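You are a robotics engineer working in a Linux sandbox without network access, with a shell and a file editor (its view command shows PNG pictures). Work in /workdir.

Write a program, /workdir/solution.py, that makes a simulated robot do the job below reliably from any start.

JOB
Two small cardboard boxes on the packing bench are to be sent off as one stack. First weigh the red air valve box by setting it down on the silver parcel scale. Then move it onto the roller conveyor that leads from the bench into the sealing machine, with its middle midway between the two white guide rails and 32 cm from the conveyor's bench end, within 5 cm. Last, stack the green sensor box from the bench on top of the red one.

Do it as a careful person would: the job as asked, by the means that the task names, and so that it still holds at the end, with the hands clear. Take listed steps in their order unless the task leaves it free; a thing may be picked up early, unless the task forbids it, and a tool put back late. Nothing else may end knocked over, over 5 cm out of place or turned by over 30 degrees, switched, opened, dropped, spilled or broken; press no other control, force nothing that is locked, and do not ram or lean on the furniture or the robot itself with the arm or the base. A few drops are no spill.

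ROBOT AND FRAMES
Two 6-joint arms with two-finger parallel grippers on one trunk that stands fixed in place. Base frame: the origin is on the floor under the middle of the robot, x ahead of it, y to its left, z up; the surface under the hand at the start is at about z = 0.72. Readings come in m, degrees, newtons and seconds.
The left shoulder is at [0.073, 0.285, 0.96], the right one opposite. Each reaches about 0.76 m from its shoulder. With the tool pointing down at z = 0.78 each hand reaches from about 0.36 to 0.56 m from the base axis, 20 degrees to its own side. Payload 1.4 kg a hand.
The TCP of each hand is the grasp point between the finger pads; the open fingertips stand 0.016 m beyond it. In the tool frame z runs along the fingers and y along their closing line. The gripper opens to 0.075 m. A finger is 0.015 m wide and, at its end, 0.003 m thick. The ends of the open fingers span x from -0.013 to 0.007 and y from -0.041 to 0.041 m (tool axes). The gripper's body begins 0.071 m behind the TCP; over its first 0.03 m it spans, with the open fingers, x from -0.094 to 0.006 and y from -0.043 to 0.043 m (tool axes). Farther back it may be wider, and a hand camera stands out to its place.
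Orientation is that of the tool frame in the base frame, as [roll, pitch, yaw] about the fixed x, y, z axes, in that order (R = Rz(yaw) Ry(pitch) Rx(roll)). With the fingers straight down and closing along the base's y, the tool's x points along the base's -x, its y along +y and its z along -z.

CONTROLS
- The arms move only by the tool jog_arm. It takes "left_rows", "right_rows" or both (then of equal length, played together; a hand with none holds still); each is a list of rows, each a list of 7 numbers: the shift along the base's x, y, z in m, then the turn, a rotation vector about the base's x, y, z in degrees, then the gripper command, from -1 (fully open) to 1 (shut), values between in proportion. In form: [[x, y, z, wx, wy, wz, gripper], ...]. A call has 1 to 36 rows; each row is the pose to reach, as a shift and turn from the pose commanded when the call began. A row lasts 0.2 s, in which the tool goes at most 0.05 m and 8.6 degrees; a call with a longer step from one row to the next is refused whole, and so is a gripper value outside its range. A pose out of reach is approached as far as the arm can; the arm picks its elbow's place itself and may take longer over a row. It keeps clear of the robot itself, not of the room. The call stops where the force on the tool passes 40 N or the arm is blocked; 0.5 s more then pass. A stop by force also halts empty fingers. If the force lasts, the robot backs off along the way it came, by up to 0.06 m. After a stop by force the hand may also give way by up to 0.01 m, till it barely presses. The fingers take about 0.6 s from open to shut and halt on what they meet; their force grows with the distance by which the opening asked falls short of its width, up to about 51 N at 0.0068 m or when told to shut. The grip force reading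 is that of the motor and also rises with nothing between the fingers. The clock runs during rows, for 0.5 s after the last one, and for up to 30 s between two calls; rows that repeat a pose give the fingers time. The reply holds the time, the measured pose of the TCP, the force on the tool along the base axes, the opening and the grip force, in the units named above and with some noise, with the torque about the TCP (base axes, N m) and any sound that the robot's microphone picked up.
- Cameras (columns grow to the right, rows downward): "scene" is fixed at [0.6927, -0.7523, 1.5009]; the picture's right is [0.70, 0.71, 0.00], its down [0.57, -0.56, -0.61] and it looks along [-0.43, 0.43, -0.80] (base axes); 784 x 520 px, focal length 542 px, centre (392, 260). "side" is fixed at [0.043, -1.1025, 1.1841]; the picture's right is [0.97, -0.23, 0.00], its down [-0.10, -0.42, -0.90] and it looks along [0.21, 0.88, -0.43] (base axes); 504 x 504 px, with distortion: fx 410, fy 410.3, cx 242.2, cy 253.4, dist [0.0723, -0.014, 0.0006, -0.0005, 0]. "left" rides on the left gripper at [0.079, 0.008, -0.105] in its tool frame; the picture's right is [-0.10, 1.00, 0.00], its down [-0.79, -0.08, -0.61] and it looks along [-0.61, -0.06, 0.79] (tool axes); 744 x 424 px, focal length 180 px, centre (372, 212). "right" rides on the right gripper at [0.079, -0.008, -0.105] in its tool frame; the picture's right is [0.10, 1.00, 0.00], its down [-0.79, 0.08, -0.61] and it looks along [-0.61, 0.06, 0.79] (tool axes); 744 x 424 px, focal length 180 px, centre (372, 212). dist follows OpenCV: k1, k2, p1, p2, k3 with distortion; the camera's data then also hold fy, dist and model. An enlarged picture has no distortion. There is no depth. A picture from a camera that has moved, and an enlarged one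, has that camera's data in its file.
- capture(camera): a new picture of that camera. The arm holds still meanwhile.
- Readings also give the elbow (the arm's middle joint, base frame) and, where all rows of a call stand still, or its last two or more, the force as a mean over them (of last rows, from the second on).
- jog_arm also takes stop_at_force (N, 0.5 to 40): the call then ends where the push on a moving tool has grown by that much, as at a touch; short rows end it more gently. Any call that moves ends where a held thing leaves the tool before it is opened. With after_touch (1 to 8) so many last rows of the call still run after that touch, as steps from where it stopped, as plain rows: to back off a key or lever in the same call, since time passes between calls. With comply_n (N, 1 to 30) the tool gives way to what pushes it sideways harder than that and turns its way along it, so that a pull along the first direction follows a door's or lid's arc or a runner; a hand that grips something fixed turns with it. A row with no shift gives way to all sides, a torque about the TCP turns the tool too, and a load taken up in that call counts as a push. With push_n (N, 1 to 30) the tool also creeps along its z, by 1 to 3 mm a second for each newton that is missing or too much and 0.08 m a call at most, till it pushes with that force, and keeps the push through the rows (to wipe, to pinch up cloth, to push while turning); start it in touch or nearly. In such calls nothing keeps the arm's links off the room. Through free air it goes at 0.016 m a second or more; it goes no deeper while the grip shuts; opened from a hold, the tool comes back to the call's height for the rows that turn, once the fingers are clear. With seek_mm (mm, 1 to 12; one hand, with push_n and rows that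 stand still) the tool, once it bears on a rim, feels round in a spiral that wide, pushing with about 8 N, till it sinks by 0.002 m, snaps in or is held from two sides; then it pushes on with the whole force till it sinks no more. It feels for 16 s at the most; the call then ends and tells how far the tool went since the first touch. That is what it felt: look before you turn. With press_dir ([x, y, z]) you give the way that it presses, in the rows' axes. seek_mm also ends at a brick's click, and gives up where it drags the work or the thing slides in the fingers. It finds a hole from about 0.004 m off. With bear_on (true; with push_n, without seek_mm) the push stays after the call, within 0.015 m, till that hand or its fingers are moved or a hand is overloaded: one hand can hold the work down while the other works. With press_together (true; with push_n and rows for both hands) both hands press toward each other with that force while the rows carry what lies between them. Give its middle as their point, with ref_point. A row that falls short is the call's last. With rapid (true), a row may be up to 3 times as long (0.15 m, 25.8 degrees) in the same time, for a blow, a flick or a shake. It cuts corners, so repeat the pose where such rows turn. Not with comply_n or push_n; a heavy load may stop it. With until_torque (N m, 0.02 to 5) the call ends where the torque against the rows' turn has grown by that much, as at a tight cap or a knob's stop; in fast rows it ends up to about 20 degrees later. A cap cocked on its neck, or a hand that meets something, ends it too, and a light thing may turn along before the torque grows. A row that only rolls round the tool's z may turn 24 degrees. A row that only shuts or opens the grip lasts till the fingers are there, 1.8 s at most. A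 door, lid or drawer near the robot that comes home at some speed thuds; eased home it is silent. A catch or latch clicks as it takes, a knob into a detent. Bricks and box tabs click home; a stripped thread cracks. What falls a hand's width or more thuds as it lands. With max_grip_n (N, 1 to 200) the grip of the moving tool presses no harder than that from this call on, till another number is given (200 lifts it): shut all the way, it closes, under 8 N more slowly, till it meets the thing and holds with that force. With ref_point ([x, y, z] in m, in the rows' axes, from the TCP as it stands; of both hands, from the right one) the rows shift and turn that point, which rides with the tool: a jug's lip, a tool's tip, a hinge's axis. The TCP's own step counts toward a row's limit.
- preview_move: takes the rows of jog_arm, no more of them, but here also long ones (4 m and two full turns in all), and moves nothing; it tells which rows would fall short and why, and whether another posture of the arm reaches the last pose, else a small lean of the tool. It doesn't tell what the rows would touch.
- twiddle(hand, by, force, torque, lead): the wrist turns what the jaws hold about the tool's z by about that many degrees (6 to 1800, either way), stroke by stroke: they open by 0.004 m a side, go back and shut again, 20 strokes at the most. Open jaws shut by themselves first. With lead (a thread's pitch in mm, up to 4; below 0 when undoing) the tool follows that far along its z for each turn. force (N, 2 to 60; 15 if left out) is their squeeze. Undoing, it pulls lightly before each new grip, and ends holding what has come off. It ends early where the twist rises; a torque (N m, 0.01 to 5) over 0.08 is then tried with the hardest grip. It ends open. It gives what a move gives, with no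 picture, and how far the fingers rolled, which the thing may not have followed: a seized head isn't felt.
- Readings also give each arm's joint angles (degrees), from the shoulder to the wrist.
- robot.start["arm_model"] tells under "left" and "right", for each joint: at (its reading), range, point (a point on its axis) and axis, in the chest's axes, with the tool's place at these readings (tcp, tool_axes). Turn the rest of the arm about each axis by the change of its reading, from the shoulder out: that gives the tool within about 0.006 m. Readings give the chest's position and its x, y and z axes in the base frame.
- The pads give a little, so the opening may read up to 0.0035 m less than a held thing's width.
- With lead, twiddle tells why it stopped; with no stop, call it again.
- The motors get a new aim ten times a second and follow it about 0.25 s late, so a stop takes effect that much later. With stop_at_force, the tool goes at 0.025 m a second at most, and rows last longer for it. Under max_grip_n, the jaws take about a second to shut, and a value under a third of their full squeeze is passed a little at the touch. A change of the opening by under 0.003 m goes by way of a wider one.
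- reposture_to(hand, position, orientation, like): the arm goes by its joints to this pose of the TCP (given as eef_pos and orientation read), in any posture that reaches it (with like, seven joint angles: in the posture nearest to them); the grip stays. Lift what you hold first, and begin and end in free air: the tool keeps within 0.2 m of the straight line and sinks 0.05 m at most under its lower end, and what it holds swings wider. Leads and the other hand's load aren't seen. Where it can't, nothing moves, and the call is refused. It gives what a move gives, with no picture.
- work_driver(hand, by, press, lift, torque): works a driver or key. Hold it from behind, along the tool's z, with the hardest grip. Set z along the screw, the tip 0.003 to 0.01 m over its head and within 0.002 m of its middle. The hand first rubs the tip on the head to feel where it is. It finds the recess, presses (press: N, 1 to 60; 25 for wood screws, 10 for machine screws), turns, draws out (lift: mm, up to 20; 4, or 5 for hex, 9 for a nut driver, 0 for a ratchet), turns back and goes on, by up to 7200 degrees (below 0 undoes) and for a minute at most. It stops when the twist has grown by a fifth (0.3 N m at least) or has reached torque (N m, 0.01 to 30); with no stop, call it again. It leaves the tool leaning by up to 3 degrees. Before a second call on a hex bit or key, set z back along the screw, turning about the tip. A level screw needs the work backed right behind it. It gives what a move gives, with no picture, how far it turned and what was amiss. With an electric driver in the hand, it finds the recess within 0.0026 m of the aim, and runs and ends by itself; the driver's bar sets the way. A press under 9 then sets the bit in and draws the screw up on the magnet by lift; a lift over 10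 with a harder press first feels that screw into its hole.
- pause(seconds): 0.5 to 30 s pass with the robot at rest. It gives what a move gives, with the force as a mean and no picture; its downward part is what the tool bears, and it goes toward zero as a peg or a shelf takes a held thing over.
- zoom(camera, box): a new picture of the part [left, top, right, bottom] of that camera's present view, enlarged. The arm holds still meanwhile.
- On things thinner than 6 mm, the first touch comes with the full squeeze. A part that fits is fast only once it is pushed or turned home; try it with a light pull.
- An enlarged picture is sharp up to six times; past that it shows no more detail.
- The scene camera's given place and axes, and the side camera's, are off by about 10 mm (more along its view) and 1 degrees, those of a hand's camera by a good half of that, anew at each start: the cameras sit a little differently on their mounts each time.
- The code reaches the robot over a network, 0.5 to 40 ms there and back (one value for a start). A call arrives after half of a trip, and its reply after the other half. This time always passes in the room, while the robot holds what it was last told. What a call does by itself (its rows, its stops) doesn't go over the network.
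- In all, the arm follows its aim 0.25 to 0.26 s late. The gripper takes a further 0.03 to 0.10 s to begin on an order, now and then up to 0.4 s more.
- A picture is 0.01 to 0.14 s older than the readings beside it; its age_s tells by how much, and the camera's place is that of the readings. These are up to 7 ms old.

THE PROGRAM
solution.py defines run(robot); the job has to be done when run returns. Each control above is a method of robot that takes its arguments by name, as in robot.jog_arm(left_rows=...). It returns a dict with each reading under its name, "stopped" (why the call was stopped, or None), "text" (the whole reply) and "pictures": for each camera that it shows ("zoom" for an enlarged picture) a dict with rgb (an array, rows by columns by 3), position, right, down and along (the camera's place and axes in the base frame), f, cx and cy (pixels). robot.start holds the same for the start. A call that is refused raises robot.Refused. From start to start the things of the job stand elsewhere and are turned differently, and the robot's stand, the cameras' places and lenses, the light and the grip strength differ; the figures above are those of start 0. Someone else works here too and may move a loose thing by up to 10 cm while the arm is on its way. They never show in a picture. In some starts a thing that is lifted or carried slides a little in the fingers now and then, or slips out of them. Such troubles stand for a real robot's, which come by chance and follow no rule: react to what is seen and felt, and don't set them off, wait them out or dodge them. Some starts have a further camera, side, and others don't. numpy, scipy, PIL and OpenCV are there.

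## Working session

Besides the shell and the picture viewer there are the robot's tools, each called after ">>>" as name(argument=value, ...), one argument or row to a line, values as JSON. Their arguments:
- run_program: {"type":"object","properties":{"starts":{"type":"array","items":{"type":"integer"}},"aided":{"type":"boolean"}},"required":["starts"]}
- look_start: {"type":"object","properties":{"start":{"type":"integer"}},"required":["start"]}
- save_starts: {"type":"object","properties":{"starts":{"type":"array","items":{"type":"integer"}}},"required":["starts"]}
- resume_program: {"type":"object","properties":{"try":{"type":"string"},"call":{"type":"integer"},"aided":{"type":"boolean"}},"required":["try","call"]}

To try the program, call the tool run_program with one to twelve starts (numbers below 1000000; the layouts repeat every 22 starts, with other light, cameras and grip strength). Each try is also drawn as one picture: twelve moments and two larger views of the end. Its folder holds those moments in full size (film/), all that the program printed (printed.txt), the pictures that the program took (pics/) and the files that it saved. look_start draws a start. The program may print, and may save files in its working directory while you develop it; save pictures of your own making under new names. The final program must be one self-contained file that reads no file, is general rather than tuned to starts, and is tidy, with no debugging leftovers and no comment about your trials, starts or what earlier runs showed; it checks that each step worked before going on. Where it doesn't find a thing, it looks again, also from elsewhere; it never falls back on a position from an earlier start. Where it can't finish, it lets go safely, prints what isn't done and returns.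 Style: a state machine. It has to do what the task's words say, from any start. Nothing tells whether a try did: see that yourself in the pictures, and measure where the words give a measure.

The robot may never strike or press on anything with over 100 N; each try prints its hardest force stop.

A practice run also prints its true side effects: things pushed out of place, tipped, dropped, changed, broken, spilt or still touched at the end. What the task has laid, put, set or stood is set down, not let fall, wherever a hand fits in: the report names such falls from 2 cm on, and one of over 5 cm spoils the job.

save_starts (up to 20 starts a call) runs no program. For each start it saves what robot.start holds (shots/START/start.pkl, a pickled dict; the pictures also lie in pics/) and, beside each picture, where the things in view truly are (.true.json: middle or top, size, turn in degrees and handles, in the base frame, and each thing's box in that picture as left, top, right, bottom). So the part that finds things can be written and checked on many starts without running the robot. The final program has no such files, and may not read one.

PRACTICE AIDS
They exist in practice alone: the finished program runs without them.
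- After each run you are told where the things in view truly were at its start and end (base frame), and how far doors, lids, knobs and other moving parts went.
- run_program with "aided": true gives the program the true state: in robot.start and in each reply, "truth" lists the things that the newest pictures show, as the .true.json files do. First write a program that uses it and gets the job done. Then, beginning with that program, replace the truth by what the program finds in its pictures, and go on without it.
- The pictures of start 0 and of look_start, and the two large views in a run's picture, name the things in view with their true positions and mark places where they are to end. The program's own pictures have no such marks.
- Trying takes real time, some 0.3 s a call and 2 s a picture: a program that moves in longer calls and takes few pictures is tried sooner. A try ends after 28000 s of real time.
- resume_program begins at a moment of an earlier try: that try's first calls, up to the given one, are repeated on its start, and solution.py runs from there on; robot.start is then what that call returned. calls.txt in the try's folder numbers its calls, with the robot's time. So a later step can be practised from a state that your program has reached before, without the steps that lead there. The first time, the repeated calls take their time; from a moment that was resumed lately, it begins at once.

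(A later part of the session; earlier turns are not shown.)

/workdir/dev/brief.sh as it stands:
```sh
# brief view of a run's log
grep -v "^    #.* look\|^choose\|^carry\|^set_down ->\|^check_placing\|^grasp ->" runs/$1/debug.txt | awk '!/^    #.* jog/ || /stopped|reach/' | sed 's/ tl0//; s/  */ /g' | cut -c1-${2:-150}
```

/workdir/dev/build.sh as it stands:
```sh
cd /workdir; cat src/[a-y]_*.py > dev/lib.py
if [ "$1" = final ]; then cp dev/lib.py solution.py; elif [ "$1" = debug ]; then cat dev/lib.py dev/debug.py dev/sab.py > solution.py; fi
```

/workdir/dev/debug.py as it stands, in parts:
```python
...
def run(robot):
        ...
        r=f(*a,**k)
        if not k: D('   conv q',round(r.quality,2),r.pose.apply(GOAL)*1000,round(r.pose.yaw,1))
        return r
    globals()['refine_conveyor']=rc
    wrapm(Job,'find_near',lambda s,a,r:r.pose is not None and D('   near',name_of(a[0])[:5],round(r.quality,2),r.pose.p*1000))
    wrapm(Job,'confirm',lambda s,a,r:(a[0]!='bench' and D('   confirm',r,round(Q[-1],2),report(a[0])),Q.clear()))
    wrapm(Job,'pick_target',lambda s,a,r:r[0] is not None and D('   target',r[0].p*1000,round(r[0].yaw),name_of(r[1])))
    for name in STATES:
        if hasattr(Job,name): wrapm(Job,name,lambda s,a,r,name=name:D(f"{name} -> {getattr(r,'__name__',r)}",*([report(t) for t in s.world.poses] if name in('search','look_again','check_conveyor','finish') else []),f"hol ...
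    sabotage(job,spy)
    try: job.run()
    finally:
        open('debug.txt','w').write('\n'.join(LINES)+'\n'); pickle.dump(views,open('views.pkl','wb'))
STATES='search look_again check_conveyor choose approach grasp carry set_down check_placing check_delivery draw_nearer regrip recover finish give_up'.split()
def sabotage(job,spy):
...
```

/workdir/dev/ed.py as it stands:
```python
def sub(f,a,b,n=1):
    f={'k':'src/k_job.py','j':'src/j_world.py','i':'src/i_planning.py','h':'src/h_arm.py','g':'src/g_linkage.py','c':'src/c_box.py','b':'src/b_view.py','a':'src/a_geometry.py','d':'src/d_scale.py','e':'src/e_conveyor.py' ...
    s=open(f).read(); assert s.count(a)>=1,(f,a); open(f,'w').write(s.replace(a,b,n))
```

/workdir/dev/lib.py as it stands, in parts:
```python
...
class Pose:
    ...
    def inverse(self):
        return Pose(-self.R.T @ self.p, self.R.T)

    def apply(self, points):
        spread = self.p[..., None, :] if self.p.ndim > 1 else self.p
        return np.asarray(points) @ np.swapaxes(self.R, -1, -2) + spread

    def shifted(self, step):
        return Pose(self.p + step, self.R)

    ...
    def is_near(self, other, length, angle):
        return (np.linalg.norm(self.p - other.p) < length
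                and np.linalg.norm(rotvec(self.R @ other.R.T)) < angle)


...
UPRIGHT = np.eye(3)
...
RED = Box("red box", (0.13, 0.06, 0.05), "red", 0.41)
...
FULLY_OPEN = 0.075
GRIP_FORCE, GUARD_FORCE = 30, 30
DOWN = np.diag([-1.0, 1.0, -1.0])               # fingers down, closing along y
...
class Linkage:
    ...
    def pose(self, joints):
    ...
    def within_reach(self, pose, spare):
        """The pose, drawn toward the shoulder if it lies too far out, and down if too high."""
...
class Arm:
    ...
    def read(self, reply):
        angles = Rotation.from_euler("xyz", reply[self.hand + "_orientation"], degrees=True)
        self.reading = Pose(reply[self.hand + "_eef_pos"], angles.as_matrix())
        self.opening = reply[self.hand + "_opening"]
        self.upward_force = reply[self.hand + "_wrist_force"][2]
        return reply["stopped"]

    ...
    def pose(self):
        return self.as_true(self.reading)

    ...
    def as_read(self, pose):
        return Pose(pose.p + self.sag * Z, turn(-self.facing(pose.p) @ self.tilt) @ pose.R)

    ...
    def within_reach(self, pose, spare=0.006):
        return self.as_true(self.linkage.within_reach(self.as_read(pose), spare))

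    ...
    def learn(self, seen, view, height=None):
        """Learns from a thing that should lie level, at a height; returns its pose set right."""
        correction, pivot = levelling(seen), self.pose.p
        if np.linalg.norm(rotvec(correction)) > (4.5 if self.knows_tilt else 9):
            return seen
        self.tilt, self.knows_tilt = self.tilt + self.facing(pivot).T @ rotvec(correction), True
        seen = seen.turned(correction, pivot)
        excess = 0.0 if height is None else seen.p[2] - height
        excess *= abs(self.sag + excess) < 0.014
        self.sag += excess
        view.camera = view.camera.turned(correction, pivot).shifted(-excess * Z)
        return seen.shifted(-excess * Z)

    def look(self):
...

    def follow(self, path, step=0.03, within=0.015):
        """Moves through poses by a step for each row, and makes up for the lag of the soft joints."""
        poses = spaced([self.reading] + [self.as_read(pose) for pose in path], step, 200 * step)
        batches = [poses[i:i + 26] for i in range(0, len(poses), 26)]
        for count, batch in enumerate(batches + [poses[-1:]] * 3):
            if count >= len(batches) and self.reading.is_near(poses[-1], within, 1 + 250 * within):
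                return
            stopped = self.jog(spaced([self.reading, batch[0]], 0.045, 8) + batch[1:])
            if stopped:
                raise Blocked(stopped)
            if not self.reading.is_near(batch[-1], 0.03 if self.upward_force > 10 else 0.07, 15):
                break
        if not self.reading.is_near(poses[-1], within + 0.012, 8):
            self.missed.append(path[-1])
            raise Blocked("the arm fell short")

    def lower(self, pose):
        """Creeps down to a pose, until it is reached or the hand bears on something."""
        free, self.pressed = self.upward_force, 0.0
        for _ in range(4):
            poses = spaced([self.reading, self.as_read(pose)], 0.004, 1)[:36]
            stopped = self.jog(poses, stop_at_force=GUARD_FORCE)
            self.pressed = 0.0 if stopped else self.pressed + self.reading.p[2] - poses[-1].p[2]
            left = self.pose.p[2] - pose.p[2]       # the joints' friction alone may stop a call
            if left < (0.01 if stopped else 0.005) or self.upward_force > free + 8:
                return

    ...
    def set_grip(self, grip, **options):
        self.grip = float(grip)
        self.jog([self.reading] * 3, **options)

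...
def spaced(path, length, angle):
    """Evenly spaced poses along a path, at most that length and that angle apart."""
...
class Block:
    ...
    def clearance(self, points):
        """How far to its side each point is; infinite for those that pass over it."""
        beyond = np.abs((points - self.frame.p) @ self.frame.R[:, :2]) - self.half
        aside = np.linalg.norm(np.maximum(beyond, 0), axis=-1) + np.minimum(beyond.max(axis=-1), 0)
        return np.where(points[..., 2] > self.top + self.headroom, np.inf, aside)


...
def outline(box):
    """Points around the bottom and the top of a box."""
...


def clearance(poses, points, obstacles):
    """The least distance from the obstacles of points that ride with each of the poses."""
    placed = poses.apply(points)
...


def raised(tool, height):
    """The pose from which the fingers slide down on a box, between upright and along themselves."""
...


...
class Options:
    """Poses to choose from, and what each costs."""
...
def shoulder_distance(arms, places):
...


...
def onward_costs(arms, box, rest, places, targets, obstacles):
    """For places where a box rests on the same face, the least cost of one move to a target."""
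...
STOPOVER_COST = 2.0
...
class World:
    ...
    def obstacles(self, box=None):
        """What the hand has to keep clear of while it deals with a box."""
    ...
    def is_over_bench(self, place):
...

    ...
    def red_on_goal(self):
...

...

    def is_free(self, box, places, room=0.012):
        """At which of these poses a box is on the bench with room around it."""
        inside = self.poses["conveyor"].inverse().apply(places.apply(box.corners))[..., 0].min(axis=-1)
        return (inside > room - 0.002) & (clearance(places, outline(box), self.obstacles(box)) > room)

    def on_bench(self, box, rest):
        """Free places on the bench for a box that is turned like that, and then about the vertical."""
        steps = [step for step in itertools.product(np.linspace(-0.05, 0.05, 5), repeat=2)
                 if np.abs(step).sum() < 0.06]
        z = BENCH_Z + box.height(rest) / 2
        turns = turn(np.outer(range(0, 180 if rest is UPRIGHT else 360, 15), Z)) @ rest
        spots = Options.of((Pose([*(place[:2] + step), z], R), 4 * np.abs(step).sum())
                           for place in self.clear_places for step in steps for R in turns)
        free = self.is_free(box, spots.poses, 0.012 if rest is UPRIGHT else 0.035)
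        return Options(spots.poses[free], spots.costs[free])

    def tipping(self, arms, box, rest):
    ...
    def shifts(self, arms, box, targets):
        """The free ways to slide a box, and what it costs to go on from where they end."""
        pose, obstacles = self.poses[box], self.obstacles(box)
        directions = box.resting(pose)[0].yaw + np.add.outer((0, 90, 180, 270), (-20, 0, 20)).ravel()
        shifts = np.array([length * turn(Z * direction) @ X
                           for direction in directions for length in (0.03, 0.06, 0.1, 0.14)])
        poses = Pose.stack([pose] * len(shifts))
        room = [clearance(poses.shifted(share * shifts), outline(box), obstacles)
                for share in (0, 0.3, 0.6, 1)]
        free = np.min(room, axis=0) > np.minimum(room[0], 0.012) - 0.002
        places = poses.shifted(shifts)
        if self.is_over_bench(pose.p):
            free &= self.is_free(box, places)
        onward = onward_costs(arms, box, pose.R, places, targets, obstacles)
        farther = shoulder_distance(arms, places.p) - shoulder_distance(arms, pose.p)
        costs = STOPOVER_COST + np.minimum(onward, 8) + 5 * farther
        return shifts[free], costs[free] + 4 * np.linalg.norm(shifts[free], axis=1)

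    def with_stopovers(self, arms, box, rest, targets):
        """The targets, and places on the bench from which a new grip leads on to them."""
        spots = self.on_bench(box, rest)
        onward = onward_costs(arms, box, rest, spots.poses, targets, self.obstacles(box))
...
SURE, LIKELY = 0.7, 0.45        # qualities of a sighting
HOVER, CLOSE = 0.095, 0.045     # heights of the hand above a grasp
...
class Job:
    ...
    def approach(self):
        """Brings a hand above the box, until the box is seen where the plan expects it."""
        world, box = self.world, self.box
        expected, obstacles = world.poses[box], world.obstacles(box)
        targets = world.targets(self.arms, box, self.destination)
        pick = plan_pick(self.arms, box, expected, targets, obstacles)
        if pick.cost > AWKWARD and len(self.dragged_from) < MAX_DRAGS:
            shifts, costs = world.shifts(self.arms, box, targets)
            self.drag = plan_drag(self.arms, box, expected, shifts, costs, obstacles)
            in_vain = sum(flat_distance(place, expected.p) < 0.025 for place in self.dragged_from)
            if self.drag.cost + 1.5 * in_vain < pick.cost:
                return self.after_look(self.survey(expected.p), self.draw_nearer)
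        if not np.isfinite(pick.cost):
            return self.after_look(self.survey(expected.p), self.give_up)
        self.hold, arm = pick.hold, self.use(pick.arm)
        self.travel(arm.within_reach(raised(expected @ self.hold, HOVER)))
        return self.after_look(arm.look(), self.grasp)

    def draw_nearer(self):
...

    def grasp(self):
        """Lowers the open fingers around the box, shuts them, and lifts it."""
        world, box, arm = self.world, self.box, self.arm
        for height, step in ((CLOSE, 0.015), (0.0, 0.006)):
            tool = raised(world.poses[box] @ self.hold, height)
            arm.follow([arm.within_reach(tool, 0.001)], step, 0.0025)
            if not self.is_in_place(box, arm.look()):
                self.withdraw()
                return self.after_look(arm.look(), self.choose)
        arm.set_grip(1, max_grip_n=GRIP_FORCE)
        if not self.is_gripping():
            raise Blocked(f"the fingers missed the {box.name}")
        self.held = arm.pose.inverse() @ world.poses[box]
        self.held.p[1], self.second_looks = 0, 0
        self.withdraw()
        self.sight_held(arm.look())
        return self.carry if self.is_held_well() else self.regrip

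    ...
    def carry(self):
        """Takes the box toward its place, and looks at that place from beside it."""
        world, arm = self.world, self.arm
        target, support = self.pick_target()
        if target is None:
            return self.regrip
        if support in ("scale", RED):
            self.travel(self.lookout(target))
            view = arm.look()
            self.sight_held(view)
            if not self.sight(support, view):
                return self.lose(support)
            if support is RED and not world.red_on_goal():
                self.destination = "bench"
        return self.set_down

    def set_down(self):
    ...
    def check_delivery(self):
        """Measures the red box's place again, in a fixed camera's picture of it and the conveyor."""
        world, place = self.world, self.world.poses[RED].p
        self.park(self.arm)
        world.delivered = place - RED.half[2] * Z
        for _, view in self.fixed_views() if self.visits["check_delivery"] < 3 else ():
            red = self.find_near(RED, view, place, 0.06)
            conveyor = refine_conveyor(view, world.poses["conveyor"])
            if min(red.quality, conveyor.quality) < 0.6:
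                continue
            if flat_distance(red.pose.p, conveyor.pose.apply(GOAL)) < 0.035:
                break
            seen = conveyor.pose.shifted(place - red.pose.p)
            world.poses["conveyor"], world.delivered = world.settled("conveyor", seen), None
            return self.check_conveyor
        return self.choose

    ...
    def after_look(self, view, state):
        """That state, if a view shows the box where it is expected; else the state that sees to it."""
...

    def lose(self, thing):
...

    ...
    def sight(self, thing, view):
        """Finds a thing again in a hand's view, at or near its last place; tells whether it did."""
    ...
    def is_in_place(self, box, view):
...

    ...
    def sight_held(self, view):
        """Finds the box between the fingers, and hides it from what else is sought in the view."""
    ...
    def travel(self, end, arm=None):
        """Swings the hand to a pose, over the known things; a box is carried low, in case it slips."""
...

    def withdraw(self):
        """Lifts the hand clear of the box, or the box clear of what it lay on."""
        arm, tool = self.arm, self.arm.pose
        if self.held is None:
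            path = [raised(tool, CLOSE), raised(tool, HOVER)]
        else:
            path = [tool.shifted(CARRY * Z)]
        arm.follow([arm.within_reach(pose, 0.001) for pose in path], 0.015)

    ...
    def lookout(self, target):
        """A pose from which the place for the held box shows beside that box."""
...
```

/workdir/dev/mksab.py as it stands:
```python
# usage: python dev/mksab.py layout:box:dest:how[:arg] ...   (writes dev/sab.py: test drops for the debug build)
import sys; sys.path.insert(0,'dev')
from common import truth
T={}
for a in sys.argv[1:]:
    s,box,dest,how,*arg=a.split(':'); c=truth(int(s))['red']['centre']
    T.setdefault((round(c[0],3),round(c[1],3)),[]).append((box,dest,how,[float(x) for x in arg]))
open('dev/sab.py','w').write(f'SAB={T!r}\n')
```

```bash
cd /workdir && cp -r src src_v6 && cat > /tmp/e1.py <<'E'
import sys; sys.path.insert(0,'dev')
from ed import sub
sub('h','excess *= abs(self.sag + excess) < 0.014','excess *= abs(self.sag + excess) < 0.022')
sub('h','''    def follow(self, path, step=0.03, within=0.015):
        """Moves through poses by a step for each row, and makes up for the lag of the soft joints."""
        poses = spaced([self.reading] + [self.as_read(pose) for pose in path], step, 200 * step)
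''','''    def follow(self, path, step=0.03, within=0.015, touch=np.inf):
        """Moves through poses by a step for each row, and makes up for the lag of the soft joints.

        It does not press on once the upward force has grown by touch.
        """
        free = self.upward_force
        poses = spaced([self.reading] + [self.as_read(pose) for pose in path], step, 200 * step)
''')
sub('h','''            if not self.reading.is_near(batch[-1], 0.03 if self.upward_force > 10 else 0.07, 15):
                break
''','''            is_far = not self.reading.is_near(batch[-1], 0.03 if self.upward_force > 10 else 0.07, 15)
            if is_far or self.upward_force > free + touch:
                break
''')
sub('h','free + 8:','free + TOUCH_FORCE:')
sub('g','GRIP_FORCE, GUARD_FORCE = 30, 30','GRIP_FORCE, GUARD_FORCE, TOUCH_FORCE = 30, 30, 8')
sub('k','''        return self.after_look(arm.look(), self.grasp)
''','''        return self.after_look(arm.look(), self.align)
''')
sub('k','''    def grasp(self):
        """Lowers the open fingers around the box, shuts them, and lifts it."""
        world, box, arm = self.world, self.box, self.arm
        for height, step in ((CLOSE, 0.015), (0.0, 0.006)):
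            tool = raised(world.poses[box] @ self.hold, height)
            arm.follow([arm.within_reach(tool, 0.001)], step, 0.0025)
            if not self.is_in_place(box, arm.look()):
                self.withdraw()
                return self.after_look(arm.look(), self.choose)
        arm.set_grip(1, max_grip_n=GRIP_FORCE)
''','''    def align(self):
        """Brings the open fingers just above the box, until it lies midway between them."""
        arm = self.arm
        for _ in range(3):
            for above in (0.03, 0.015, 0.0):    # always downward, so that the joints lag alike
                arm.follow([self.over_box(CLOSE + above)], 0.01, 0.02)
            if not self.is_in_place(self.box, arm.look()):
                return self.back_off
            if abs((arm.pose.inverse() @ self.world.poses[self.box] @ self.hold).p[1]) < 0.0035:
                break
        return self.grasp

    def back_off(self):
        """Takes the open hand away from a box that is not where it was expected."""
        self.withdraw()
        return self.after_look(self.arm.look(), self.choose)

    def grasp(self):
        """Lowers the open fingers around the box, shuts them, and lifts it."""
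        world, box, arm = self.world, self.box, self.arm
        arm.follow([self.over_box(0.0)], 0.006, 0.0025, TOUCH_FORCE)
        if not self.is_in_place(box, arm.look()):
            return self.back_off
        arm.set_grip(1, max_grip_n=GRIP_FORCE)
''')
sub('k','''    def withdraw(self):
''','''    def over_box(self, height):
        """The tool's pose on its way down to the planned grasp."""
        return self.arm.within_reach(raised(self.world.poses[self.box] @ self.hold, height), 0.001)

    def withdraw(self):
''')
sub('k','''        if support in ("scale", RED):
            self.travel(self.lookout(target))
            view = arm.look()
            self.sight_held(view)
            if not self.sight(support, view):
                return self.lose(support)
            if support is RED and not world.red_on_goal():
                self.destination = "bench"
        return self.set_down
''','''        if support not in ("scale", RED):
            return self.set_down
        for higher in (0, 0.025):
            self.travel(self.lookout(target.shifted(higher * Z)))
            view = arm.look()
            self.sight_held(view)
            if not self.sight(support, view):
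                return self.lose(support)
            if support == "scale" or world.red_on_goal():
                return self.set_down
        self.destination = "bench"      # the red box has to be set right first
        return self.set_down
''')
sub('j','''    def is_free(self, box, places, room=0.012):
        """At which of these poses a box is on the bench with room around it."""
        inside = self.poses["conveyor"].inverse().apply(places.apply(box.corners))[..., 0].min(axis=-1)
        return (inside > room - 0.002) & (clearance(places, outline(box), self.obstacles(box)) > room)
''','''    def bench_costs(self, box, places, room=0.012):
        """The costs of poses near the bench's edge; infinite where a box lacks room on the bench."""
        inside = self.poses["conveyor"].inverse().apply(places.apply(box.corners))[..., 0].min(axis=-1)
        free = (inside > room - 0.002) & (clearance(places, outline(box), self.obstacles(box)) > room)
        return np.where(free, 30 * np.maximum(0.05 - inside, 0), np.inf)
''')
sub('j','''        free = self.is_free(box, spots.poses, 0.012 if rest is UPRIGHT else 0.035)
        return Options(spots.poses[free], spots.costs[free])
''','''        costs = spots.costs + self.bench_costs(box, spots.poses, 0.012 if rest is UPRIGHT else 0.035)
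        return Options(spots.poses[np.isfinite(costs)], costs[np.isfinite(costs)])
''')
sub('j','''        if self.is_over_bench(pose.p):
            free &= self.is_free(box, places)
        onward = onward_costs(arms, box, pose.R, places, targets, obstacles)
        farther = shoulder_distance(arms, places.p) - shoulder_distance(arms, pose.p)
        costs = STOPOVER_COST + np.minimum(onward, 8) + 5 * farther
        return shifts[free], costs[free] + 4 * np.linalg.norm(shifts[free], axis=1)
''','''        onward = onward_costs(arms, box, pose.R, places, targets, obstacles)
        farther = shoulder_distance(arms, places.p) - shoulder_distance(arms, pose.p)
        costs = STOPOVER_COST + np.minimum(onward, 8) + 5 * farther + 4 * np.linalg.norm(shifts, axis=1)
        if self.is_over_bench(pose.p):
            costs += self.bench_costs(box, places)
        free &= np.isfinite(costs)
        return shifts[free], costs[free]
''')
sub('k','''            if min(red.quality, conveyor.quality) < 0.6:''','''            if red.quality < LIKELY or conveyor.quality < 0.6:''')
sub('dbg',"if getattr(r,'__name__',r)=='grasp' else","if getattr(r,'__name__',r)=='align' else")
sub('dbg',"approach grasp carry","approach align back_off grasp carry")
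E
python /tmp/e1.py && grep -n "is_free" src/* dev/debug.py; sed -i 's/\\|^grasp ->/\\|^grasp ->\\|^align ->/' dev/brief.sh; python dev/mksab.py; sh dev/build.sh debug; python -c "import ast;ast.parse(open('solution.py').read())"; awk 'length>104' dev/lib.py
```

```text
(no output)
```

>>> run_program(
  starts=[1112,1119,1050,1043,1082,1070,1091,1094],
)

```text
start 1112: the program ran to its end; ended at 243 s after 191 calls; force stops 0; side effects: none; picture: runs/038_start1112/film.png
truly, at the start (base frame, m): parts pack middle [0.485, -0.245, 0.747], turned 114.0 degrees; parcel scale pan top [0.562, -0.482, 0.74], turned 90.0 degrees; infeed conveyor top [0.125, -0.586, 0.72], turned 90.0 degrees; parts pack middle [0.683, -0.16, 0.742], turned -72.0 degrees; measuring jug middle [0.55, 0.13, 0.794], turned 70.0 degrees; parcel scale middle [0.58, -0.482, 0.731], turned 90.0 degrees; second infeed roller middle [0.347, -0.618, 0.698], turned to 0.0 degrees (shut 0.0, open 360.0); third infeed roller middle [0.285, -0.618, 0.698], turned to 0.0 degrees (shut 0.0, open 360.0); first infeed roller middle [0.408, -0.618, 0.698], turned to 0.0 degrees (shut 0.0, open 360.0); fourth infeed roller middle [0.224, -0.618, 0.698], turned to 0.0 degrees (shut 0.0, open 360.0); fifth infeed roller middle [0.162, -0.618, 0.698], turned to 0.0 degrees (shut 0.0, open 360.0); parcel scale tare button middle [0.666, -0.427, 0.741], slid to -0.0 (shut 0.0, open 0.002)
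truly, at the end (base frame, m): parts pack middle [0.129, -0.586, 0.745], turned 2.0 degrees; parcel scale pan top [0.562, -0.482, 0.74], turned 90.0 degrees; infeed conveyor top [0.125, -0.586, 0.72], turned 90.0 degrees; parts pack middle [0.131, -0.588, 0.79], turned -180.0 degrees; pen pot middle [0.53, 0.54, 0.771], turned 90.0 degrees; third infeed roller middle [0.285, -0.618, 0.698], turned to 0.0 degrees (shut 0.0, open 360.0); parcel scale middle [0.58, -0.482, 0.731], turned 90.0 degrees; fourth infeed roller middle [0.224, -0.618, 0.698], turned to 0.0 degrees (shut 0.0, open 360.0); second infeed roller middle [0.347, -0.618, 0.698], turned to 0.0 degrees (shut 0.0, open 360.0)
truly, parts that move: second infeed roller turns from 0 (shut) to 360 (open) degrees: 0 at the start, 0 to 0 on the way, 0 at the end; third infeed roller turns from 0 (shut) to 360 (open) degrees: 0 at the start, 0 to 0 on the way, 0 at the end; first infeed roller turns from 0 (shut) to 360 (open) degrees: 0 at the start, 0 to 0 on the way, 0 at the end; fourth infeed roller turns from 0 (shut) to 360 (open) degrees: 0 at the start, 0 to 0 on the way, 0 at the end; fifth infeed roller turns from 0 (shut) to 360 (open) degrees: 0 at the start, 0 to 0 on the way, 0 at the end; parcel scale tare button slides from 0 (shut) to 2 (open) mm: -0 at the start, -0 to -0 on the way, -0 at the end; sixth infeed roller turns from 0 (shut) to 360 (open) degrees: 0 at the start, 0 to 0 on the way, 0 at the end; seventh infeed roller turns from 0 (shut) to 360 (open) degrees: 0 at the start, 0 to 0 on the way, 0 at the end
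set_down: stopped in row 1 (right hand): the held thing left the tool; the commanded pose is now the measured one
The red box has left the hand.
The red box is weighed.
carry: stopped in row 10 (right hand): the held thing left the tool; the commanded pose is now the measured one
The green box has left the hand.
Done: the red box is weighed and lies on the conveyor, with the green box on top.

start 1119: the program ran to its end; ended at 126 s after 96 calls; force stops 0; side effects: none; picture: runs/038_start1119/film.png
truly, at the start (base frame, m): parts pack middle [0.429, -0.418, 0.747], turned 27.0 degrees; parcel scale pan top [0.515, -0.65, 0.74], turned 90.0 degrees; infeed conveyor top [0.025, -0.686, 0.72], turned 90.0 degrees; parts pack middle [0.57, -0.306, 0.742], turned -54.0 degrees; measuring jug middle [0.45, 0.03, 0.794], turned 70.0 degrees; fourth infeed roller middle [0.124, -0.718, 0.698], turned to 0.0 degrees (shut 0.0, open 360.0); third infeed roller middle [0.185, -0.718, 0.698], turned to 0.0 degrees (shut 0.0, open 360.0); fifth infeed roller middle [0.062, -0.718, 0.698], turned to 0.0 degrees (shut 0.0, open 360.0); second infeed roller middle [0.247, -0.718, 0.698], turned to 0.0 degrees (shut 0.0, open 360.0); sixth infeed roller middle [0.001, -0.718, 0.698], turned to 0.0 degrees (shut 0.0, open 360.0); first infeed roller middle [0.308, -0.718, 0.698], turned to 0.0 degrees (shut 0.0, open 360.0); seventh infeed roller middle [-0.061, -0.718, 0.698], turned to 0.0 degrees (shut 0.0, open 360.0); eighth infeed roller middle [-0.122, -0.718, 0.698], turned to 0.0 degrees (shut 0.0, open 360.0)
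truly, at the end (base frame, m): parts pack middle [0.024, -0.69, 0.745], turned -2.0 degrees; parcel scale pan top [0.515, -0.65, 0.74], turned 90.0 degrees; infeed conveyor top [0.025, -0.686, 0.72], turned 90.0 degrees; parts pack middle [0.027, -0.679, 0.79], turned 177.0 degrees; pen pot middle [0.43, 0.44, 0.771], turned 90.0 degrees; spray bottle trigger middle [0.596, 0.407, 0.947], turned to -0.0 degrees (shut 0.0, open 20.0); spray bottle middle [0.63, 0.42, 0.857], turned 20.0 degrees; measuring jug middle [0.45, 0.03, 0.794], turned 70.0 degrees
truly, parts that move: fourth infeed roller turns from 0 (shut) to 360 (open) degrees: 0 at the start, 0 to 0 on the way, 0 at the end; third infeed roller turns from 0 (shut) to 360 (open) degrees: 0 at the start, 0 to 0 on the way, 0 at the end; fifth infeed roller turns from 0 (shut) to 360 (open) degrees: 0 at the start, 0 to 0 on the way, -0 at the end; second infeed roller turns from 0 (shut) to 360 (open) degrees: 0 at the start, 0 to 0 on the way, 0 at the end; sixth infeed roller turns from 0 (shut) to 360 (open) degrees: 0 at the start, 0 to 0 on the way, 0 at the end; first infeed roller turns from 0 (shut) to 360 (open) degrees: 0 at the start, 0 to 0 on the way, 0 at the end; seventh infeed roller turns from 0 (shut) to 360 (open) degrees: 0 at the start, 0 to 0 on the way, 0 at the end; eighth infeed roller turns from 0 (shut) to 360 (open) degrees: 0 at the start, 0 to 0 on the way, 0 at the end
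The red box is weighed.
check_delivery: the arm fell short
Done: the red box is weighed and lies on the conveyor, with the green box on top.

start 1050: the program ran to its end; ended at 114 s after 82 calls; force stops 0; side effects: none; picture: runs/038_start1050/film.png
truly, at the start (base frame, m): parts pack middle [0.433, 0.168, 0.747], turned -45.0 degrees; parcel scale pan top [0.622, -0.014, 0.74], turned 135.0 degrees; infeed conveyor top [0.362, -0.326, 0.72], turned 135.0 degrees; parts pack middle [0.503, 0.233, 0.742], turned 74.0 degrees; third infeed roller middle [0.497, -0.235, 0.698], turned to 0.0 degrees (shut 0.0, open 360.0); fourth infeed roller middle [0.454, -0.279, 0.698], turned to 0.0 degrees (shut 0.0, open 360.0); second infeed roller middle [0.541, -0.192, 0.698], turned to 0.0 degrees (shut 0.0, open 360.0); fifth infeed roller middle [0.41, -0.322, 0.698], turned to 0.0 degrees (shut 0.0, open 360.0); first infeed roller middle [0.584, -0.148, 0.698], turned to 0.0 degrees (shut 0.0, open 360.0); sixth infeed roller middle [0.367, -0.366, 0.698], turned to 0.0 degrees (shut 0.0, open 360.0); parcel scale middle [0.635, -0.001, 0.731], turned 135.0 degrees; seventh infeed roller middle [0.323, -0.409, 0.698], turned to 0.0 degrees (shut 0.0, open 360.0); parcel scale tare button middle [0.657, 0.098, 0.741], slid to -0.0 (shut 0.0, open 0.002); eighth infeed roller middle [0.28, -0.453, 0.698], turned to 0.0 degrees (shut 0.0, open 360.0)
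truly, at the end (base frame, m): parts pack middle [0.363, -0.306, 0.745], turned 46.0 degrees; parcel scale pan top [0.622, -0.014, 0.74], turned 135.0 degrees; infeed conveyor top [0.362, -0.326, 0.72], turned 135.0 degrees; parts pack middle [0.362, -0.307, 0.79], turned 46.0 degrees; measuring jug middle [0.192, 0.521, 0.794], turned 148.0 degrees; sixth infeed roller middle [0.367, -0.366, 0.698], turned to -0.0 degrees (shut 0.0, open 360.0); seventh infeed roller middle [0.323, -0.409, 0.698], turned to 0.0 degrees (shut 0.0, open 360.0); fifth infeed roller middle [0.41, -0.322, 0.698], turned to -0.0 degrees (shut 0.0, open 360.0); eighth infeed roller middle [0.28, -0.453, 0.698], turned to 0.0 degrees (shut 0.0, open 360.0); fourth infeed roller middle [0.454, -0.279, 0.698], turned to 0.0 degrees (shut 0.0, open 360.0); ninth infeed roller middle [0.236, -0.496, 0.698], turned to 0.0 degrees (shut 0.0, open 360.0); third infeed roller middle [0.497, -0.235, 0.698], turned to 0.0 degrees (shut 0.0, open 360.0); flap kicker middle [0.082, -0.593, 1.141], turned to -0.0 degrees (shut 0.0, open 92.0); tenth infeed roller middle [0.193, -0.54, 0.698], turned to 0.0 degrees (shut 0.0, open 360.0); plain side flap of box a-twelve middle [0.626, 0.52, 1.025], turned to -5.0 degrees (shut 90.0, open -10.0); second infeed roller middle [0.541, -0.192, 0.698], turned to 0.0 degrees (shut 0.0, open 360.0)
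truly, parts that move: third infeed roller turns from 0 (shut) to 360 (open) degrees: 0 at the start, 0 to 0 on the way, 0 at the end; fourth infeed roller turns from 0 (shut) to 360 (open) degrees: 0 at the start, 0 to 0 on the way, 0 at the end; second infeed roller turns from 0 (shut) to 360 (open) degrees: 0 at the start, 0 to 0 on the way, 0 at the end; fifth infeed roller turns from 0 (shut) to 360 (open) degrees: 0 at the start, 0 to 0 on the way, -0 at the end; first infeed roller turns from 0 (shut) to 360 (open) degrees: 0 at the start, 0 to 0 on the way, 0 at the end; sixth infeed roller turns from 0 (shut) to 360 (open) degrees: 0 at the start, 0 to 0 on the way, -0 at the end; seventh infeed roller turns from 0 (shut) to 360 (open) degrees: 0 at the start, 0 to 0 on the way, 0 at the end; parcel scale tare button slides from 0 (shut) to 2 (open) mm: -0 at the start, -0 to -0 on the way, -0 at the end
The red box is weighed.
Done: the red box is weighed and lies on the conveyor, with the green box on top.

start 1043: the program ran to its end; ended at 160 s after 125 calls; force stops 0; side effects: none; picture: runs/038_start1043/film.png
truly, at the start (base frame, m): parts pack middle [0.517, -0.263, 0.747], turned 75.0 degrees; parcel scale pan top [0.562, -0.444, 0.74], turned 90.0 degrees; infeed conveyor top [0.125, -0.537, 0.72], turned 90.0 degrees; parts pack middle [0.683, -0.16, 0.742], turned -100.0 degrees; third infeed roller middle [0.285, -0.568, 0.698], turned to 0.0 degrees (shut 0.0, open 360.0); second infeed roller middle [0.347, -0.568, 0.698], turned to 0.0 degrees (shut 0.0, open 360.0); measuring jug middle [0.55, 0.18, 0.794], turned 70.0 degrees; fourth infeed roller middle [0.224, -0.568, 0.698], turned to 0.0 degrees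 (shut 0.0, open 360.0); first infeed roller middle [0.408, -0.568, 0.698], turned to 0.0 degrees (shut 0.0, open 360.0); fifth infeed roller middle [0.162, -0.568, 0.698], turned to 0.0 degrees (shut 0.0, open 360.0); parcel scale middle [0.58, -0.444, 0.731], turned 90.0 degrees; sixth infeed roller middle [0.101, -0.568, 0.698], turned to 0.0 degrees (shut 0.0, open 360.0); parcel scale tare button middle [0.666, -0.389, 0.741], slid to -0.0 (shut 0.0, open 0.002); seventh infeed roller middle [0.039, -0.568, 0.698], turned to 0.0 degrees (shut 0.0, open 360.0)
truly, at the end (base frame, m): parts pack middle [0.13, -0.533, 0.745], turned 0.0 degrees; parcel scale pan top [0.562, -0.444, 0.74], turned 90.0 degrees; infeed conveyor top [0.125, -0.537, 0.72], turned 90.0 degrees; parts pack middle [0.129, -0.536, 0.79], turned -179.0 degrees; third infeed roller middle [0.285, -0.568, 0.698], turned to 0.0 degrees (shut 0.0, open 360.0); fourth infeed roller middle [0.224, -0.568, 0.698], turned to 0.0 degrees (shut 0.0, open 360.0); pen pot middle [0.53, 0.59, 0.771], turned 90.0 degrees; second infeed roller middle [0.347, -0.568, 0.698], turned to 0.0 degrees (shut 0.0, open 360.0); fifth infeed roller middle [0.162, -0.568, 0.698], turned to -0.0 degrees (shut 0.0, open 360.0); first infeed roller middle [0.408, -0.568, 0.698], turned to 0.0 degrees (shut 0.0, open 360.0); parcel scale middle [0.58, -0.444, 0.731], turned 90.0 degrees; measuring jug middle [0.55, 0.18, 0.794], turned 70.0 degrees; sixth infeed roller middle [0.101, -0.568, 0.698], turned to -0.0 degrees (shut 0.0, open 360.0)
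truly, parts that move: third infeed roller turns from 0 (shut) to 360 (open) degrees: 0 at the start, 0 to 0 on the way, 0 at the end; second infeed roller turns from 0 (shut) to 360 (open) degrees: 0 at the start, 0 to 0 on the way, 0 at the end; fourth infeed roller turns from 0 (shut) to 360 (open) degrees: 0 at the start, 0 to 0 on the way, 0 at the end; first infeed roller turns from 0 (shut) to 360 (open) degrees: 0 at the start, 0 to 0 on the way, 0 at the end; fifth infeed roller turns from 0 (shut) to 360 (open) degrees: 0 at the start, 0 to 0 on the way, -0 at the end; sixth infeed roller turns from 0 (shut) to 360 (open) degrees: 0 at the start, 0 to 0 on the way, -0 at the end; parcel scale tare button slides from 0 (shut) to 2 (open) mm: -0 at the start, -0 to -0 on the way, -0 at the end; seventh infeed roller turns from 0 (shut) to 360 (open) degrees: 0 at the start, 0 to 0 on the way, 0 at the end
The red box is weighed.
Done: the red box is weighed and lies on the conveyor, with the green box on top.

start 1082: the program ran to its end; ended at 133 s after 107 calls; force stops 0; side effects: none; picture: runs/038_start1082/film.png
truly, at the start (base frame, m): parts pack middle [0.417, -0.289, 0.747], turned 93.0 degrees; parcel scale pan top [0.423, -0.5, 0.74], turned 90.0 degrees; infeed conveyor top [0.025, -0.536, 0.72], turned 90.0 degrees; parts pack middle [0.548, -0.278, 0.742], turned 168.0 degrees; measuring jug middle [0.45, 0.18, 0.794], turned 70.0 degrees; parcel scale middle [0.441, -0.5, 0.731], turned 90.0 degrees; second infeed roller middle [0.247, -0.568, 0.698], turned to 0.0 degrees (shut 0.0, open 360.0); first infeed roller middle [0.308, -0.568, 0.698], turned to 0.0 degrees (shut 0.0, open 360.0); third infeed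 roller middle [0.185, -0.568, 0.698], turned to 0.0 degrees (shut 0.0, open 360.0); parcel scale tare button middle [0.527, -0.445, 0.741], slid to -0.0 (shut 0.0, open 0.002); fourth infeed roller middle [0.124, -0.568, 0.698], turned to 0.0 degrees (shut 0.0, open 360.0); fifth infeed roller middle [0.062, -0.568, 0.698], turned to 0.0 degrees (shut 0.0, open 360.0)
truly, at the end (base frame, m): parts pack middle [0.032, -0.536, 0.745], turned -2.0 degrees; parcel scale pan top [0.423, -0.5, 0.74], turned 90.0 degrees; parts pack middle [0.033, -0.544, 0.79], turned -1.0 degrees; pen pot middle [0.43, 0.59, 0.771], turned 90.0 degrees; measuring jug middle [0.45, 0.18, 0.794], turned 70.0 degrees; parcel scale middle [0.441, -0.5, 0.731], turned 90.0 degrees; spray bottle trigger middle [0.595, 0.558, 0.947], turned to -0.0 degrees (shut 0.0, open 20.0); parcel scale tare button middle [0.527, -0.445, 0.741], slid to -0.0 (shut 0.0, open 0.002); first infeed roller middle [0.308, -0.568, 0.698], turned to 0.0 degrees (shut 0.0, open 360.0); second infeed roller middle [0.247, -0.568, 0.698], turned to 0.0 degrees (shut 0.0, open 360.0); third infeed roller middle [0.185, -0.568, 0.698], turned to 0.0 degrees (shut 0.0, open 360.0); fourth infeed roller middle [0.124, -0.568, 0.698], turned to 0.0 degrees (shut 0.0, open 360.0); spray bottle middle [0.63, 0.57, 0.857], turned 20.0 degrees
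truly, parts that move: second infeed roller turns from 0 (shut) to 360 (open) degrees: 0 at the start, 0 to 0 on the way, 0 at the end; first infeed roller turns from 0 (shut) to 360 (open) degrees: 0 at the start, 0 to 0 on the way, 0 at the end; third infeed roller turns from 0 (shut) to 360 (open) degrees: 0 at the start, 0 to 0 on the way, 0 at the end; parcel scale tare button slides from 0 (shut) to 2 (open) mm: -0 at the start, -0 to -0 on the way, -0 at the end; fourth infeed roller turns from 0 (shut) to 360 (open) degrees: 0 at the start, 0 to 0 on the way, 0 at the end; fifth infeed roller turns from 0 (shut) to 360 (open) degrees: 0 at the start, 0 to 0 on the way, -0 at the end; spray bottle trigger turns from 0 (shut) to 20 (open) degrees: -0 at the start, -0 to -0 on the way, -0 at the end; sixth infeed roller turns from 0 (shut) to 360 (open) degrees: 0 at the start, 0 to 0 on the way, -0 at the end
The red box is weighed.
Done: the red box is weighed and lies on the conveyor, with the green box on top.

start 1070: the program ran to its end; ended at 152 s after 112 calls; force stops 0; side effects: none; picture: runs/038_start1070/film.png
truly, at the start (base frame, m): parts pack middle [0.414, -0.224, 0.747], turned 89.0 degrees; parcel scale pan top [0.512, -0.512, 0.74], turned 90.0 degrees; infeed conveyor top [0.075, -0.586, 0.72], turned 90.0 degrees; parts pack middle [0.638, -0.186, 0.742], turned -86.0 degrees; measuring jug middle [0.5, 0.13, 0.794], turned 70.0 degrees; parcel scale middle [0.53, -0.512, 0.731], turned 90.0 degrees; second infeed roller middle [0.297, -0.618, 0.698], turned to 0.0 degrees (shut 0.0, open 360.0); third infeed roller middle [0.235, -0.618, 0.698], turned to 0.0 degrees (shut 0.0, open 360.0); first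 infeed roller middle [0.358, -0.618, 0.698], turned to 0.0 degrees (shut 0.0, open 360.0); parcel scale tare button middle [0.616, -0.457, 0.741], slid to -0.0 (shut 0.0, open 0.002); fourth infeed roller middle [0.174, -0.618, 0.698], turned to 0.0 degrees (shut 0.0, open 360.0)
truly, at the end (base frame, m): parts pack middle [0.081, -0.588, 0.745], turned -1.0 degrees; parcel scale pan top [0.512, -0.512, 0.74], turned 90.0 degrees; infeed conveyor top [0.075, -0.586, 0.72], turned 90.0 degrees; parts pack middle [0.08, -0.59, 0.79], turned 179.0 degrees; pen pot middle [0.48, 0.54, 0.771], turned 90.0 degrees; spray bottle trigger middle [0.646, 0.507, 0.947], turned to -0.0 degrees (shut 0.0, open 20.0); parcel scale middle [0.53, -0.512, 0.731], turned 90.0 degrees; measuring jug middle [0.5, 0.13, 0.794], turned 70.0 degrees; second infeed roller middle [0.297, -0.618, 0.698], turned to 0.0 degrees (shut 0.0, open 360.0); third infeed roller middle [0.235, -0.618, 0.698], turned to 0.0 degrees (shut 0.0, open 360.0); first infeed roller middle [0.358, -0.618, 0.698], turned to 0.0 degrees (shut 0.0, open 360.0); parcel scale tare button middle [0.616, -0.457, 0.741], slid to -0.0 (shut 0.0, open 0.002); fourth infeed roller middle [0.174, -0.618, 0.698], turned to 0.0 degrees (shut 0.0, open 360.0)
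truly, parts that move: second infeed roller turns from 0 (shut) to 360 (open) degrees: 0 at the start, 0 to 0 on the way, 0 at the end; third infeed roller turns from 0 (shut) to 360 (open) degrees: 0 at the start, 0 to 0 on the way, 0 at the end; first infeed roller turns from 0 (shut) to 360 (open) degrees: 0 at the start, 0 to 0 on the way, 0 at the end; parcel scale tare button slides from 0 (shut) to 2 (open) mm: -0 at the start, -0 to -0 on the way, -0 at the end; fourth infeed roller turns from 0 (shut) to 360 (open) degrees: 0 at the start, 0 to 0 on the way, 0 at the end; spray bottle trigger turns from 0 (shut) to 20 (open) degrees: -0 at the start, -0 to -0 on the way, -0 at the end; fifth infeed roller turns from 0 (shut) to 360 (open) degrees: 0 at the start, 0 to 0 on the way, 0 at the end; sixth infeed roller turns from 0 (shut) to 360 (open) degrees: 0 at the start, 0 to 0 on the way, 0 at the end
The red box is weighed.
Done: the red box is weighed and lies on the conveyor, with the green box on top.

start 1091: the program ran to its end; ended at 156 s after 124 calls; force stops 0; side effects: none; picture: runs/038_start1091/film.png
truly, at the start (base frame, m): parts pack middle [0.448, 0.175, 0.747], turned -29.0 degrees; parcel scale pan top [0.684, 0.048, 0.74], turned 135.0 degrees; infeed conveyor top [0.362, -0.326, 0.72], turned 135.0 degrees; parts pack middle [0.564, 0.247, 0.742], turned -133.0 degrees; measuring jug middle [0.192, 0.521, 0.794], turned 148.0 degrees; dispatch card middle [0.166, 0.732, 0.723], turned 131.0 degrees; plain side flap of box a-twelve middle [0.626, 0.52, 1.025], turned to -5.0 degrees (shut 90.0, open -10.0); fourth infeed roller middle [0.454, -0.279, 0.698], turned to 0.0 degrees (shut 0.0, open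 360.0); third infeed roller middle [0.497, -0.235, 0.698], turned to 0.0 degrees (shut 0.0, open 360.0); fifth infeed roller middle [0.41, -0.322, 0.698], turned to 0.0 degrees (shut 0.0, open 360.0); rubber stamp middle [0.304, 0.799, 0.761], turned 135.0 degrees; second infeed roller middle [0.541, -0.192, 0.698], turned to 0.0 degrees (shut 0.0, open 360.0); sixth infeed roller middle [0.367, -0.366, 0.698], turned to 0.0 degrees (shut 0.0, open 360.0); first infeed roller middle [0.584, -0.148, 0.698], turned to 0.0 degrees (shut 0.0, open 360.0); seventh infeed roller middle [0.323, -0.409, 0.698], turned to 0.0 degrees (shut 0.0, open 360.0); spray bottle trigger middle [-0.008, 0.851, 0.947], turned to -0.0 degrees (shut 0.0, open 20.0)
truly, at the end (base frame, m): parts pack middle [0.351, -0.312, 0.745], turned -105.0 degrees; parcel scale pan top [0.684, 0.048, 0.74], turned 135.0 degrees; infeed conveyor top [0.362, -0.326, 0.72], turned 135.0 degrees; parts pack middle [0.348, -0.315, 0.79], turned -105.0 degrees; measuring jug middle [0.192, 0.521, 0.794], turned 148.0 degrees; sixth infeed roller middle [0.367, -0.366, 0.698], turned to 0.0 degrees (shut 0.0, open 360.0); seventh infeed roller middle [0.323, -0.409, 0.698], turned to 0.0 degrees (shut 0.0, open 360.0); fifth infeed roller middle [0.41, -0.322, 0.698], turned to 0.0 degrees (shut 0.0, open 360.0); eighth infeed roller middle [0.28, -0.453, 0.698], turned to 0.0 degrees (shut 0.0, open 360.0); fourth infeed roller middle [0.454, -0.279, 0.698], turned to 0.0 degrees (shut 0.0, open 360.0); ninth infeed roller middle [0.236, -0.496, 0.698], turned to 0.0 degrees (shut 0.0, open 360.0); third infeed roller middle [0.497, -0.235, 0.698], turned to 0.0 degrees (shut 0.0, open 360.0); flap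 kicker middle [0.082, -0.593, 1.141], turned to -0.0 degrees (shut 0.0, open 92.0); tenth infeed roller middle [0.193, -0.54, 0.698], turned to 0.0 degrees (shut 0.0, open 360.0); plain side flap of box a-twelve middle [0.626, 0.52, 1.025], turned to -5.0 degrees (shut 90.0, open -10.0); second infeed roller middle [0.541, -0.192, 0.698], turned to 0.0 degrees (shut 0.0, open 360.0)
truly, parts that move: plain side flap of box a-twelve turns from 90 (shut) to -10 (open) degrees: -5 at the start, -5 to -5 on the way, -5 at the end; fourth infeed roller turns from 0 (shut) to 360 (open) degrees: 0 at the start, 0 to 0 on the way, 0 at the end; third infeed roller turns from 0 (shut) to 360 (open) degrees: 0 at the start, 0 to 0 on the way, 0 at the end; fifth infeed roller turns from 0 (shut) to 360 (open) degrees: 0 at the start, 0 to 0 on the way, 0 at the end; second infeed roller turns from 0 (shut) to 360 (open) degrees: 0 at the start, 0 to 0 on the way, 0 at the end; sixth infeed roller turns from 0 (shut) to 360 (open) degrees: 0 at the start, 0 to 0 on the way, 0 at the end; first infeed roller turns from 0 (shut) to 360 (open) degrees: 0 at the start, 0 to 0 on the way, 0 at the end; seventh infeed roller turns from 0 (shut) to 360 (open) degrees: 0 at the start, 0 to 0 on the way, 0 at the end
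The red box is weighed.
Done: the red box is weighed and lies on the conveyor, with the green box on top.

start 1094: the program ran to its end; ended at 180 s after 141 calls; force stops 0; side effects: none; picture: runs/038_start1094/film.png
truly, at the start (base frame, m): parts pack middle [0.433, 0.168, 0.747], turned -45.0 degrees; parcel scale pan top [0.622, -0.014, 0.74], turned 135.0 degrees; infeed conveyor top [0.362, -0.326, 0.72], turned 135.0 degrees; parts pack middle [0.503, 0.233, 0.742], turned 74.0 degrees; parcel scale tare button middle [0.657, 0.098, 0.741], slid to -0.0 (shut 0.0, open 0.002); measuring jug middle [0.192, 0.521, 0.794], turned 148.0 degrees; parcel scale middle [0.635, -0.001, 0.731], turned 135.0 degrees; fourth infeed roller middle [0.454, -0.279, 0.698], turned to 0.0 degrees (shut 0.0, open 360.0); third infeed roller middle [0.497, -0.235, 0.698], turned to 0.0 degrees (shut 0.0, open 360.0); fifth infeed roller middle [0.41, -0.322, 0.698], turned to 0.0 degrees (shut 0.0, open 360.0); second infeed roller middle [0.541, -0.192, 0.698], turned to 0.0 degrees (shut 0.0, open 360.0); sixth infeed roller middle [0.367, -0.366, 0.698], turned to 0.0 degrees (shut 0.0, open 360.0); first infeed roller middle [0.584, -0.148, 0.698], turned to 0.0 degrees (shut 0.0, open 360.0); seventh infeed roller middle [0.323, -0.409, 0.698], turned to 0.0 degrees (shut 0.0, open 360.0); plain side flap of box a-twelve middle [0.626, 0.52, 1.025], turned to -5.0 degrees (shut 90.0, open -10.0)
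truly, at the end (base frame, m): parts pack middle [0.363, -0.315, 0.745], turned 47.0 degrees; parcel scale pan top [0.622, -0.014, 0.74], turned 135.0 degrees; infeed conveyor top [0.362, -0.326, 0.72], turned 135.0 degrees; parts pack middle [0.365, -0.316, 0.79], turned 47.0 degrees; measuring jug middle [0.192, 0.521, 0.794], turned 148.0 degrees; sixth infeed roller middle [0.367, -0.366, 0.698], turned to -0.0 degrees (shut 0.0, open 360.0); seventh infeed roller middle [0.323, -0.409, 0.698], turned to 0.0 degrees (shut 0.0, open 360.0); fifth infeed roller middle [0.41, -0.322, 0.698], turned to -0.0 degrees (shut 0.0, open 360.0); eighth infeed roller middle [0.28, -0.453, 0.698], turned to 0.0 degrees (shut 0.0, open 360.0); fourth infeed roller middle [0.454, -0.279, 0.698], turned to 0.0 degrees (shut 0.0, open 360.0); ninth infeed roller middle [0.236, -0.496, 0.698], turned to 0.0 degrees (shut 0.0, open 360.0); third infeed roller middle [0.497, -0.235, 0.698], turned to 0.0 degrees (shut 0.0, open 360.0); flap kicker middle [0.082, -0.593, 1.141], turned to -0.0 degrees (shut 0.0, open 92.0); tenth infeed roller middle [0.193, -0.54, 0.698], turned to 0.0 degrees (shut 0.0, open 360.0); plain side flap of box a-twelve middle [0.626, 0.52, 1.025], turned to -5.0 degrees (shut 90.0, open -10.0); second infeed roller middle [0.541, -0.192, 0.698], turned to 0.0 degrees (shut 0.0, open 360.0)
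truly, parts that move: parcel scale tare button slides from 0 (shut) to 2 (open) mm: -0 at the start, -0 to -0 on the way, -0 at the end; fourth infeed roller turns from 0 (shut) to 360 (open) degrees: 0 at the start, 0 to 0 on the way, 0 at the end; third infeed roller turns from 0 (shut) to 360 (open) degrees: 0 at the start, 0 to 0 on the way, 0 at the end; fifth infeed roller turns from 0 (shut) to 360 (open) degrees: 0 at the start, 0 to 0 on the way, -0 at the end; second infeed roller turns from 0 (shut) to 360 (open) degrees: 0 at the start, 0 to 0 on the way, 0 at the end; sixth infeed roller turns from 0 (shut) to 360 (open) degrees: 0 at the start, 0 to 0 on the way, -0 at the end; first infeed roller turns from 0 (shut) to 360 (open) degrees: 0 at the start, 0 to 0 on the way, 0 at the end; seventh infeed roller turns from 0 (shut) to 360 (open) degrees: 0 at the start, 0 to 0 on the way, 0 at the end
The red box is weighed.
grasp: stopped in row 1 (right hand): the held thing left the tool; the commanded pose is now the measured one
The red box has left the hand.
set_down: stopped in row 8 (right hand): the held thing left the tool; the commanded pose is now the measured one
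The red box has left the hand.
regrip: stopped in row 1 (left hand): the held thing left the tool; the commanded pose is now the measured one
The green box has left the hand.
Done: the red box is weighed and lies on the conveyor, with the green box on top.
```

```bash
cd /workdir && ls runs | tail -12 && grep -n -B16 -A10 "^recover ->" runs/038_start1119/debug.txt | sed 's/  */ /g' | cut -c1-190
```

```text
035_start1119
035_start1120
035_start1121
036_start1112
038_start1043
038_start1050
038_start1070
038_start1082
038_start1091
038_start1094
038_start1112
038_start1119
95- held [ 1.6 0.1 -1.9] [ 0.1 40. -0.2] q [98.9 98.9]
96- confirm True 0.59 conve [ 27.6 -680.5 720. ] y-1 l0
97- target [ 33.9 -680.6 745. ] -1 conveyor
98- #52 jog r 3 p [ 36.6 -677.6 755.3] F [ 1.4 1.3 -3. ] o 59.8 28.4 
99- #53 jog r 1 p [ 35.3 -680.3 754.4] F [ 3.5 7.2 -0.9] o 59.8 28.9 
100- #54 jog r 5 p [ 37.9 -683.4 752.3] F [-0.4 4.2 5.9] o 59.8 28.6 
101- #55 jog r 5 p [ 37.7 -683.5 751.2] F [ 0.7 6.6 13.4] o 59.8 28.6 
102- #56 jog r 2 p [ 38.1 -682.5 753.4] F [-1.1 -0.9 -0.1] o 59.8 29.3 
103- #57 jog r 3 p [ 36.2 -682.1 751.2] F [-0.3 -2.1 0. ] o 74.9 0.0 
104- #58 jog r 7 p [ 3. -678.6 840.6] F [ 0.8 -0.8 -1.5] o 74.9 0.0 
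105-set_down -> check_placing 
106- #60 look 14 r fq1.00
107- sight True red b [ 36.2 -680.7 745. ] y-2 l0 q [99.6 99.6] tilt [ 0.9 -2.1 0. ] sag 8.5
108-check_placing -> check_delivery 
109- #61 jog r 20 p [ 3.5 -681. 922. ] F [ 2.3 3.7 -3. ] o 74.9 0.0 ['right hand out of reach, appro:row 3 (row 3: joint 4 at its end (1 is at the shoulder); short by 0.033 m and 0.']
110- #63 jog r 3 p [ 3.3 -681.1 922.2] F [ 0.8 -0.5 -2.5] o 74.9 0.2 
111:recover -> choose 
112-choose -> approach 
113- #64 jog r 21 p [ 545.6 -268.5 862.9] F [-8.9 -0.7 -0.7] o 74.9 0.1 
114- #65 look 15 r fq1.00
115- sight True green [ 571.3 -302.2 742. ] y-54 l0 q [99.9 99.9] tilt [ 3.1 -2.9 0. ] sag -5.8
116-approach -> choose 
117-choose -> approach 
118- #66 jog r 3 p [ 561.2 -288.7 829.7] F [6.4 0.7 0.8] o 74.9 0.1 
119- #67 look 16 r fq1.00
120- sight True green [ 572.1 -304. 742. ] y-54 l0 q [97.7 97.7] tilt [ 3.3 -3.3 0. ] sag -4.9
121-approach -> align hold [-0. -0. 6.1] [ 0. 0. -20.]
```

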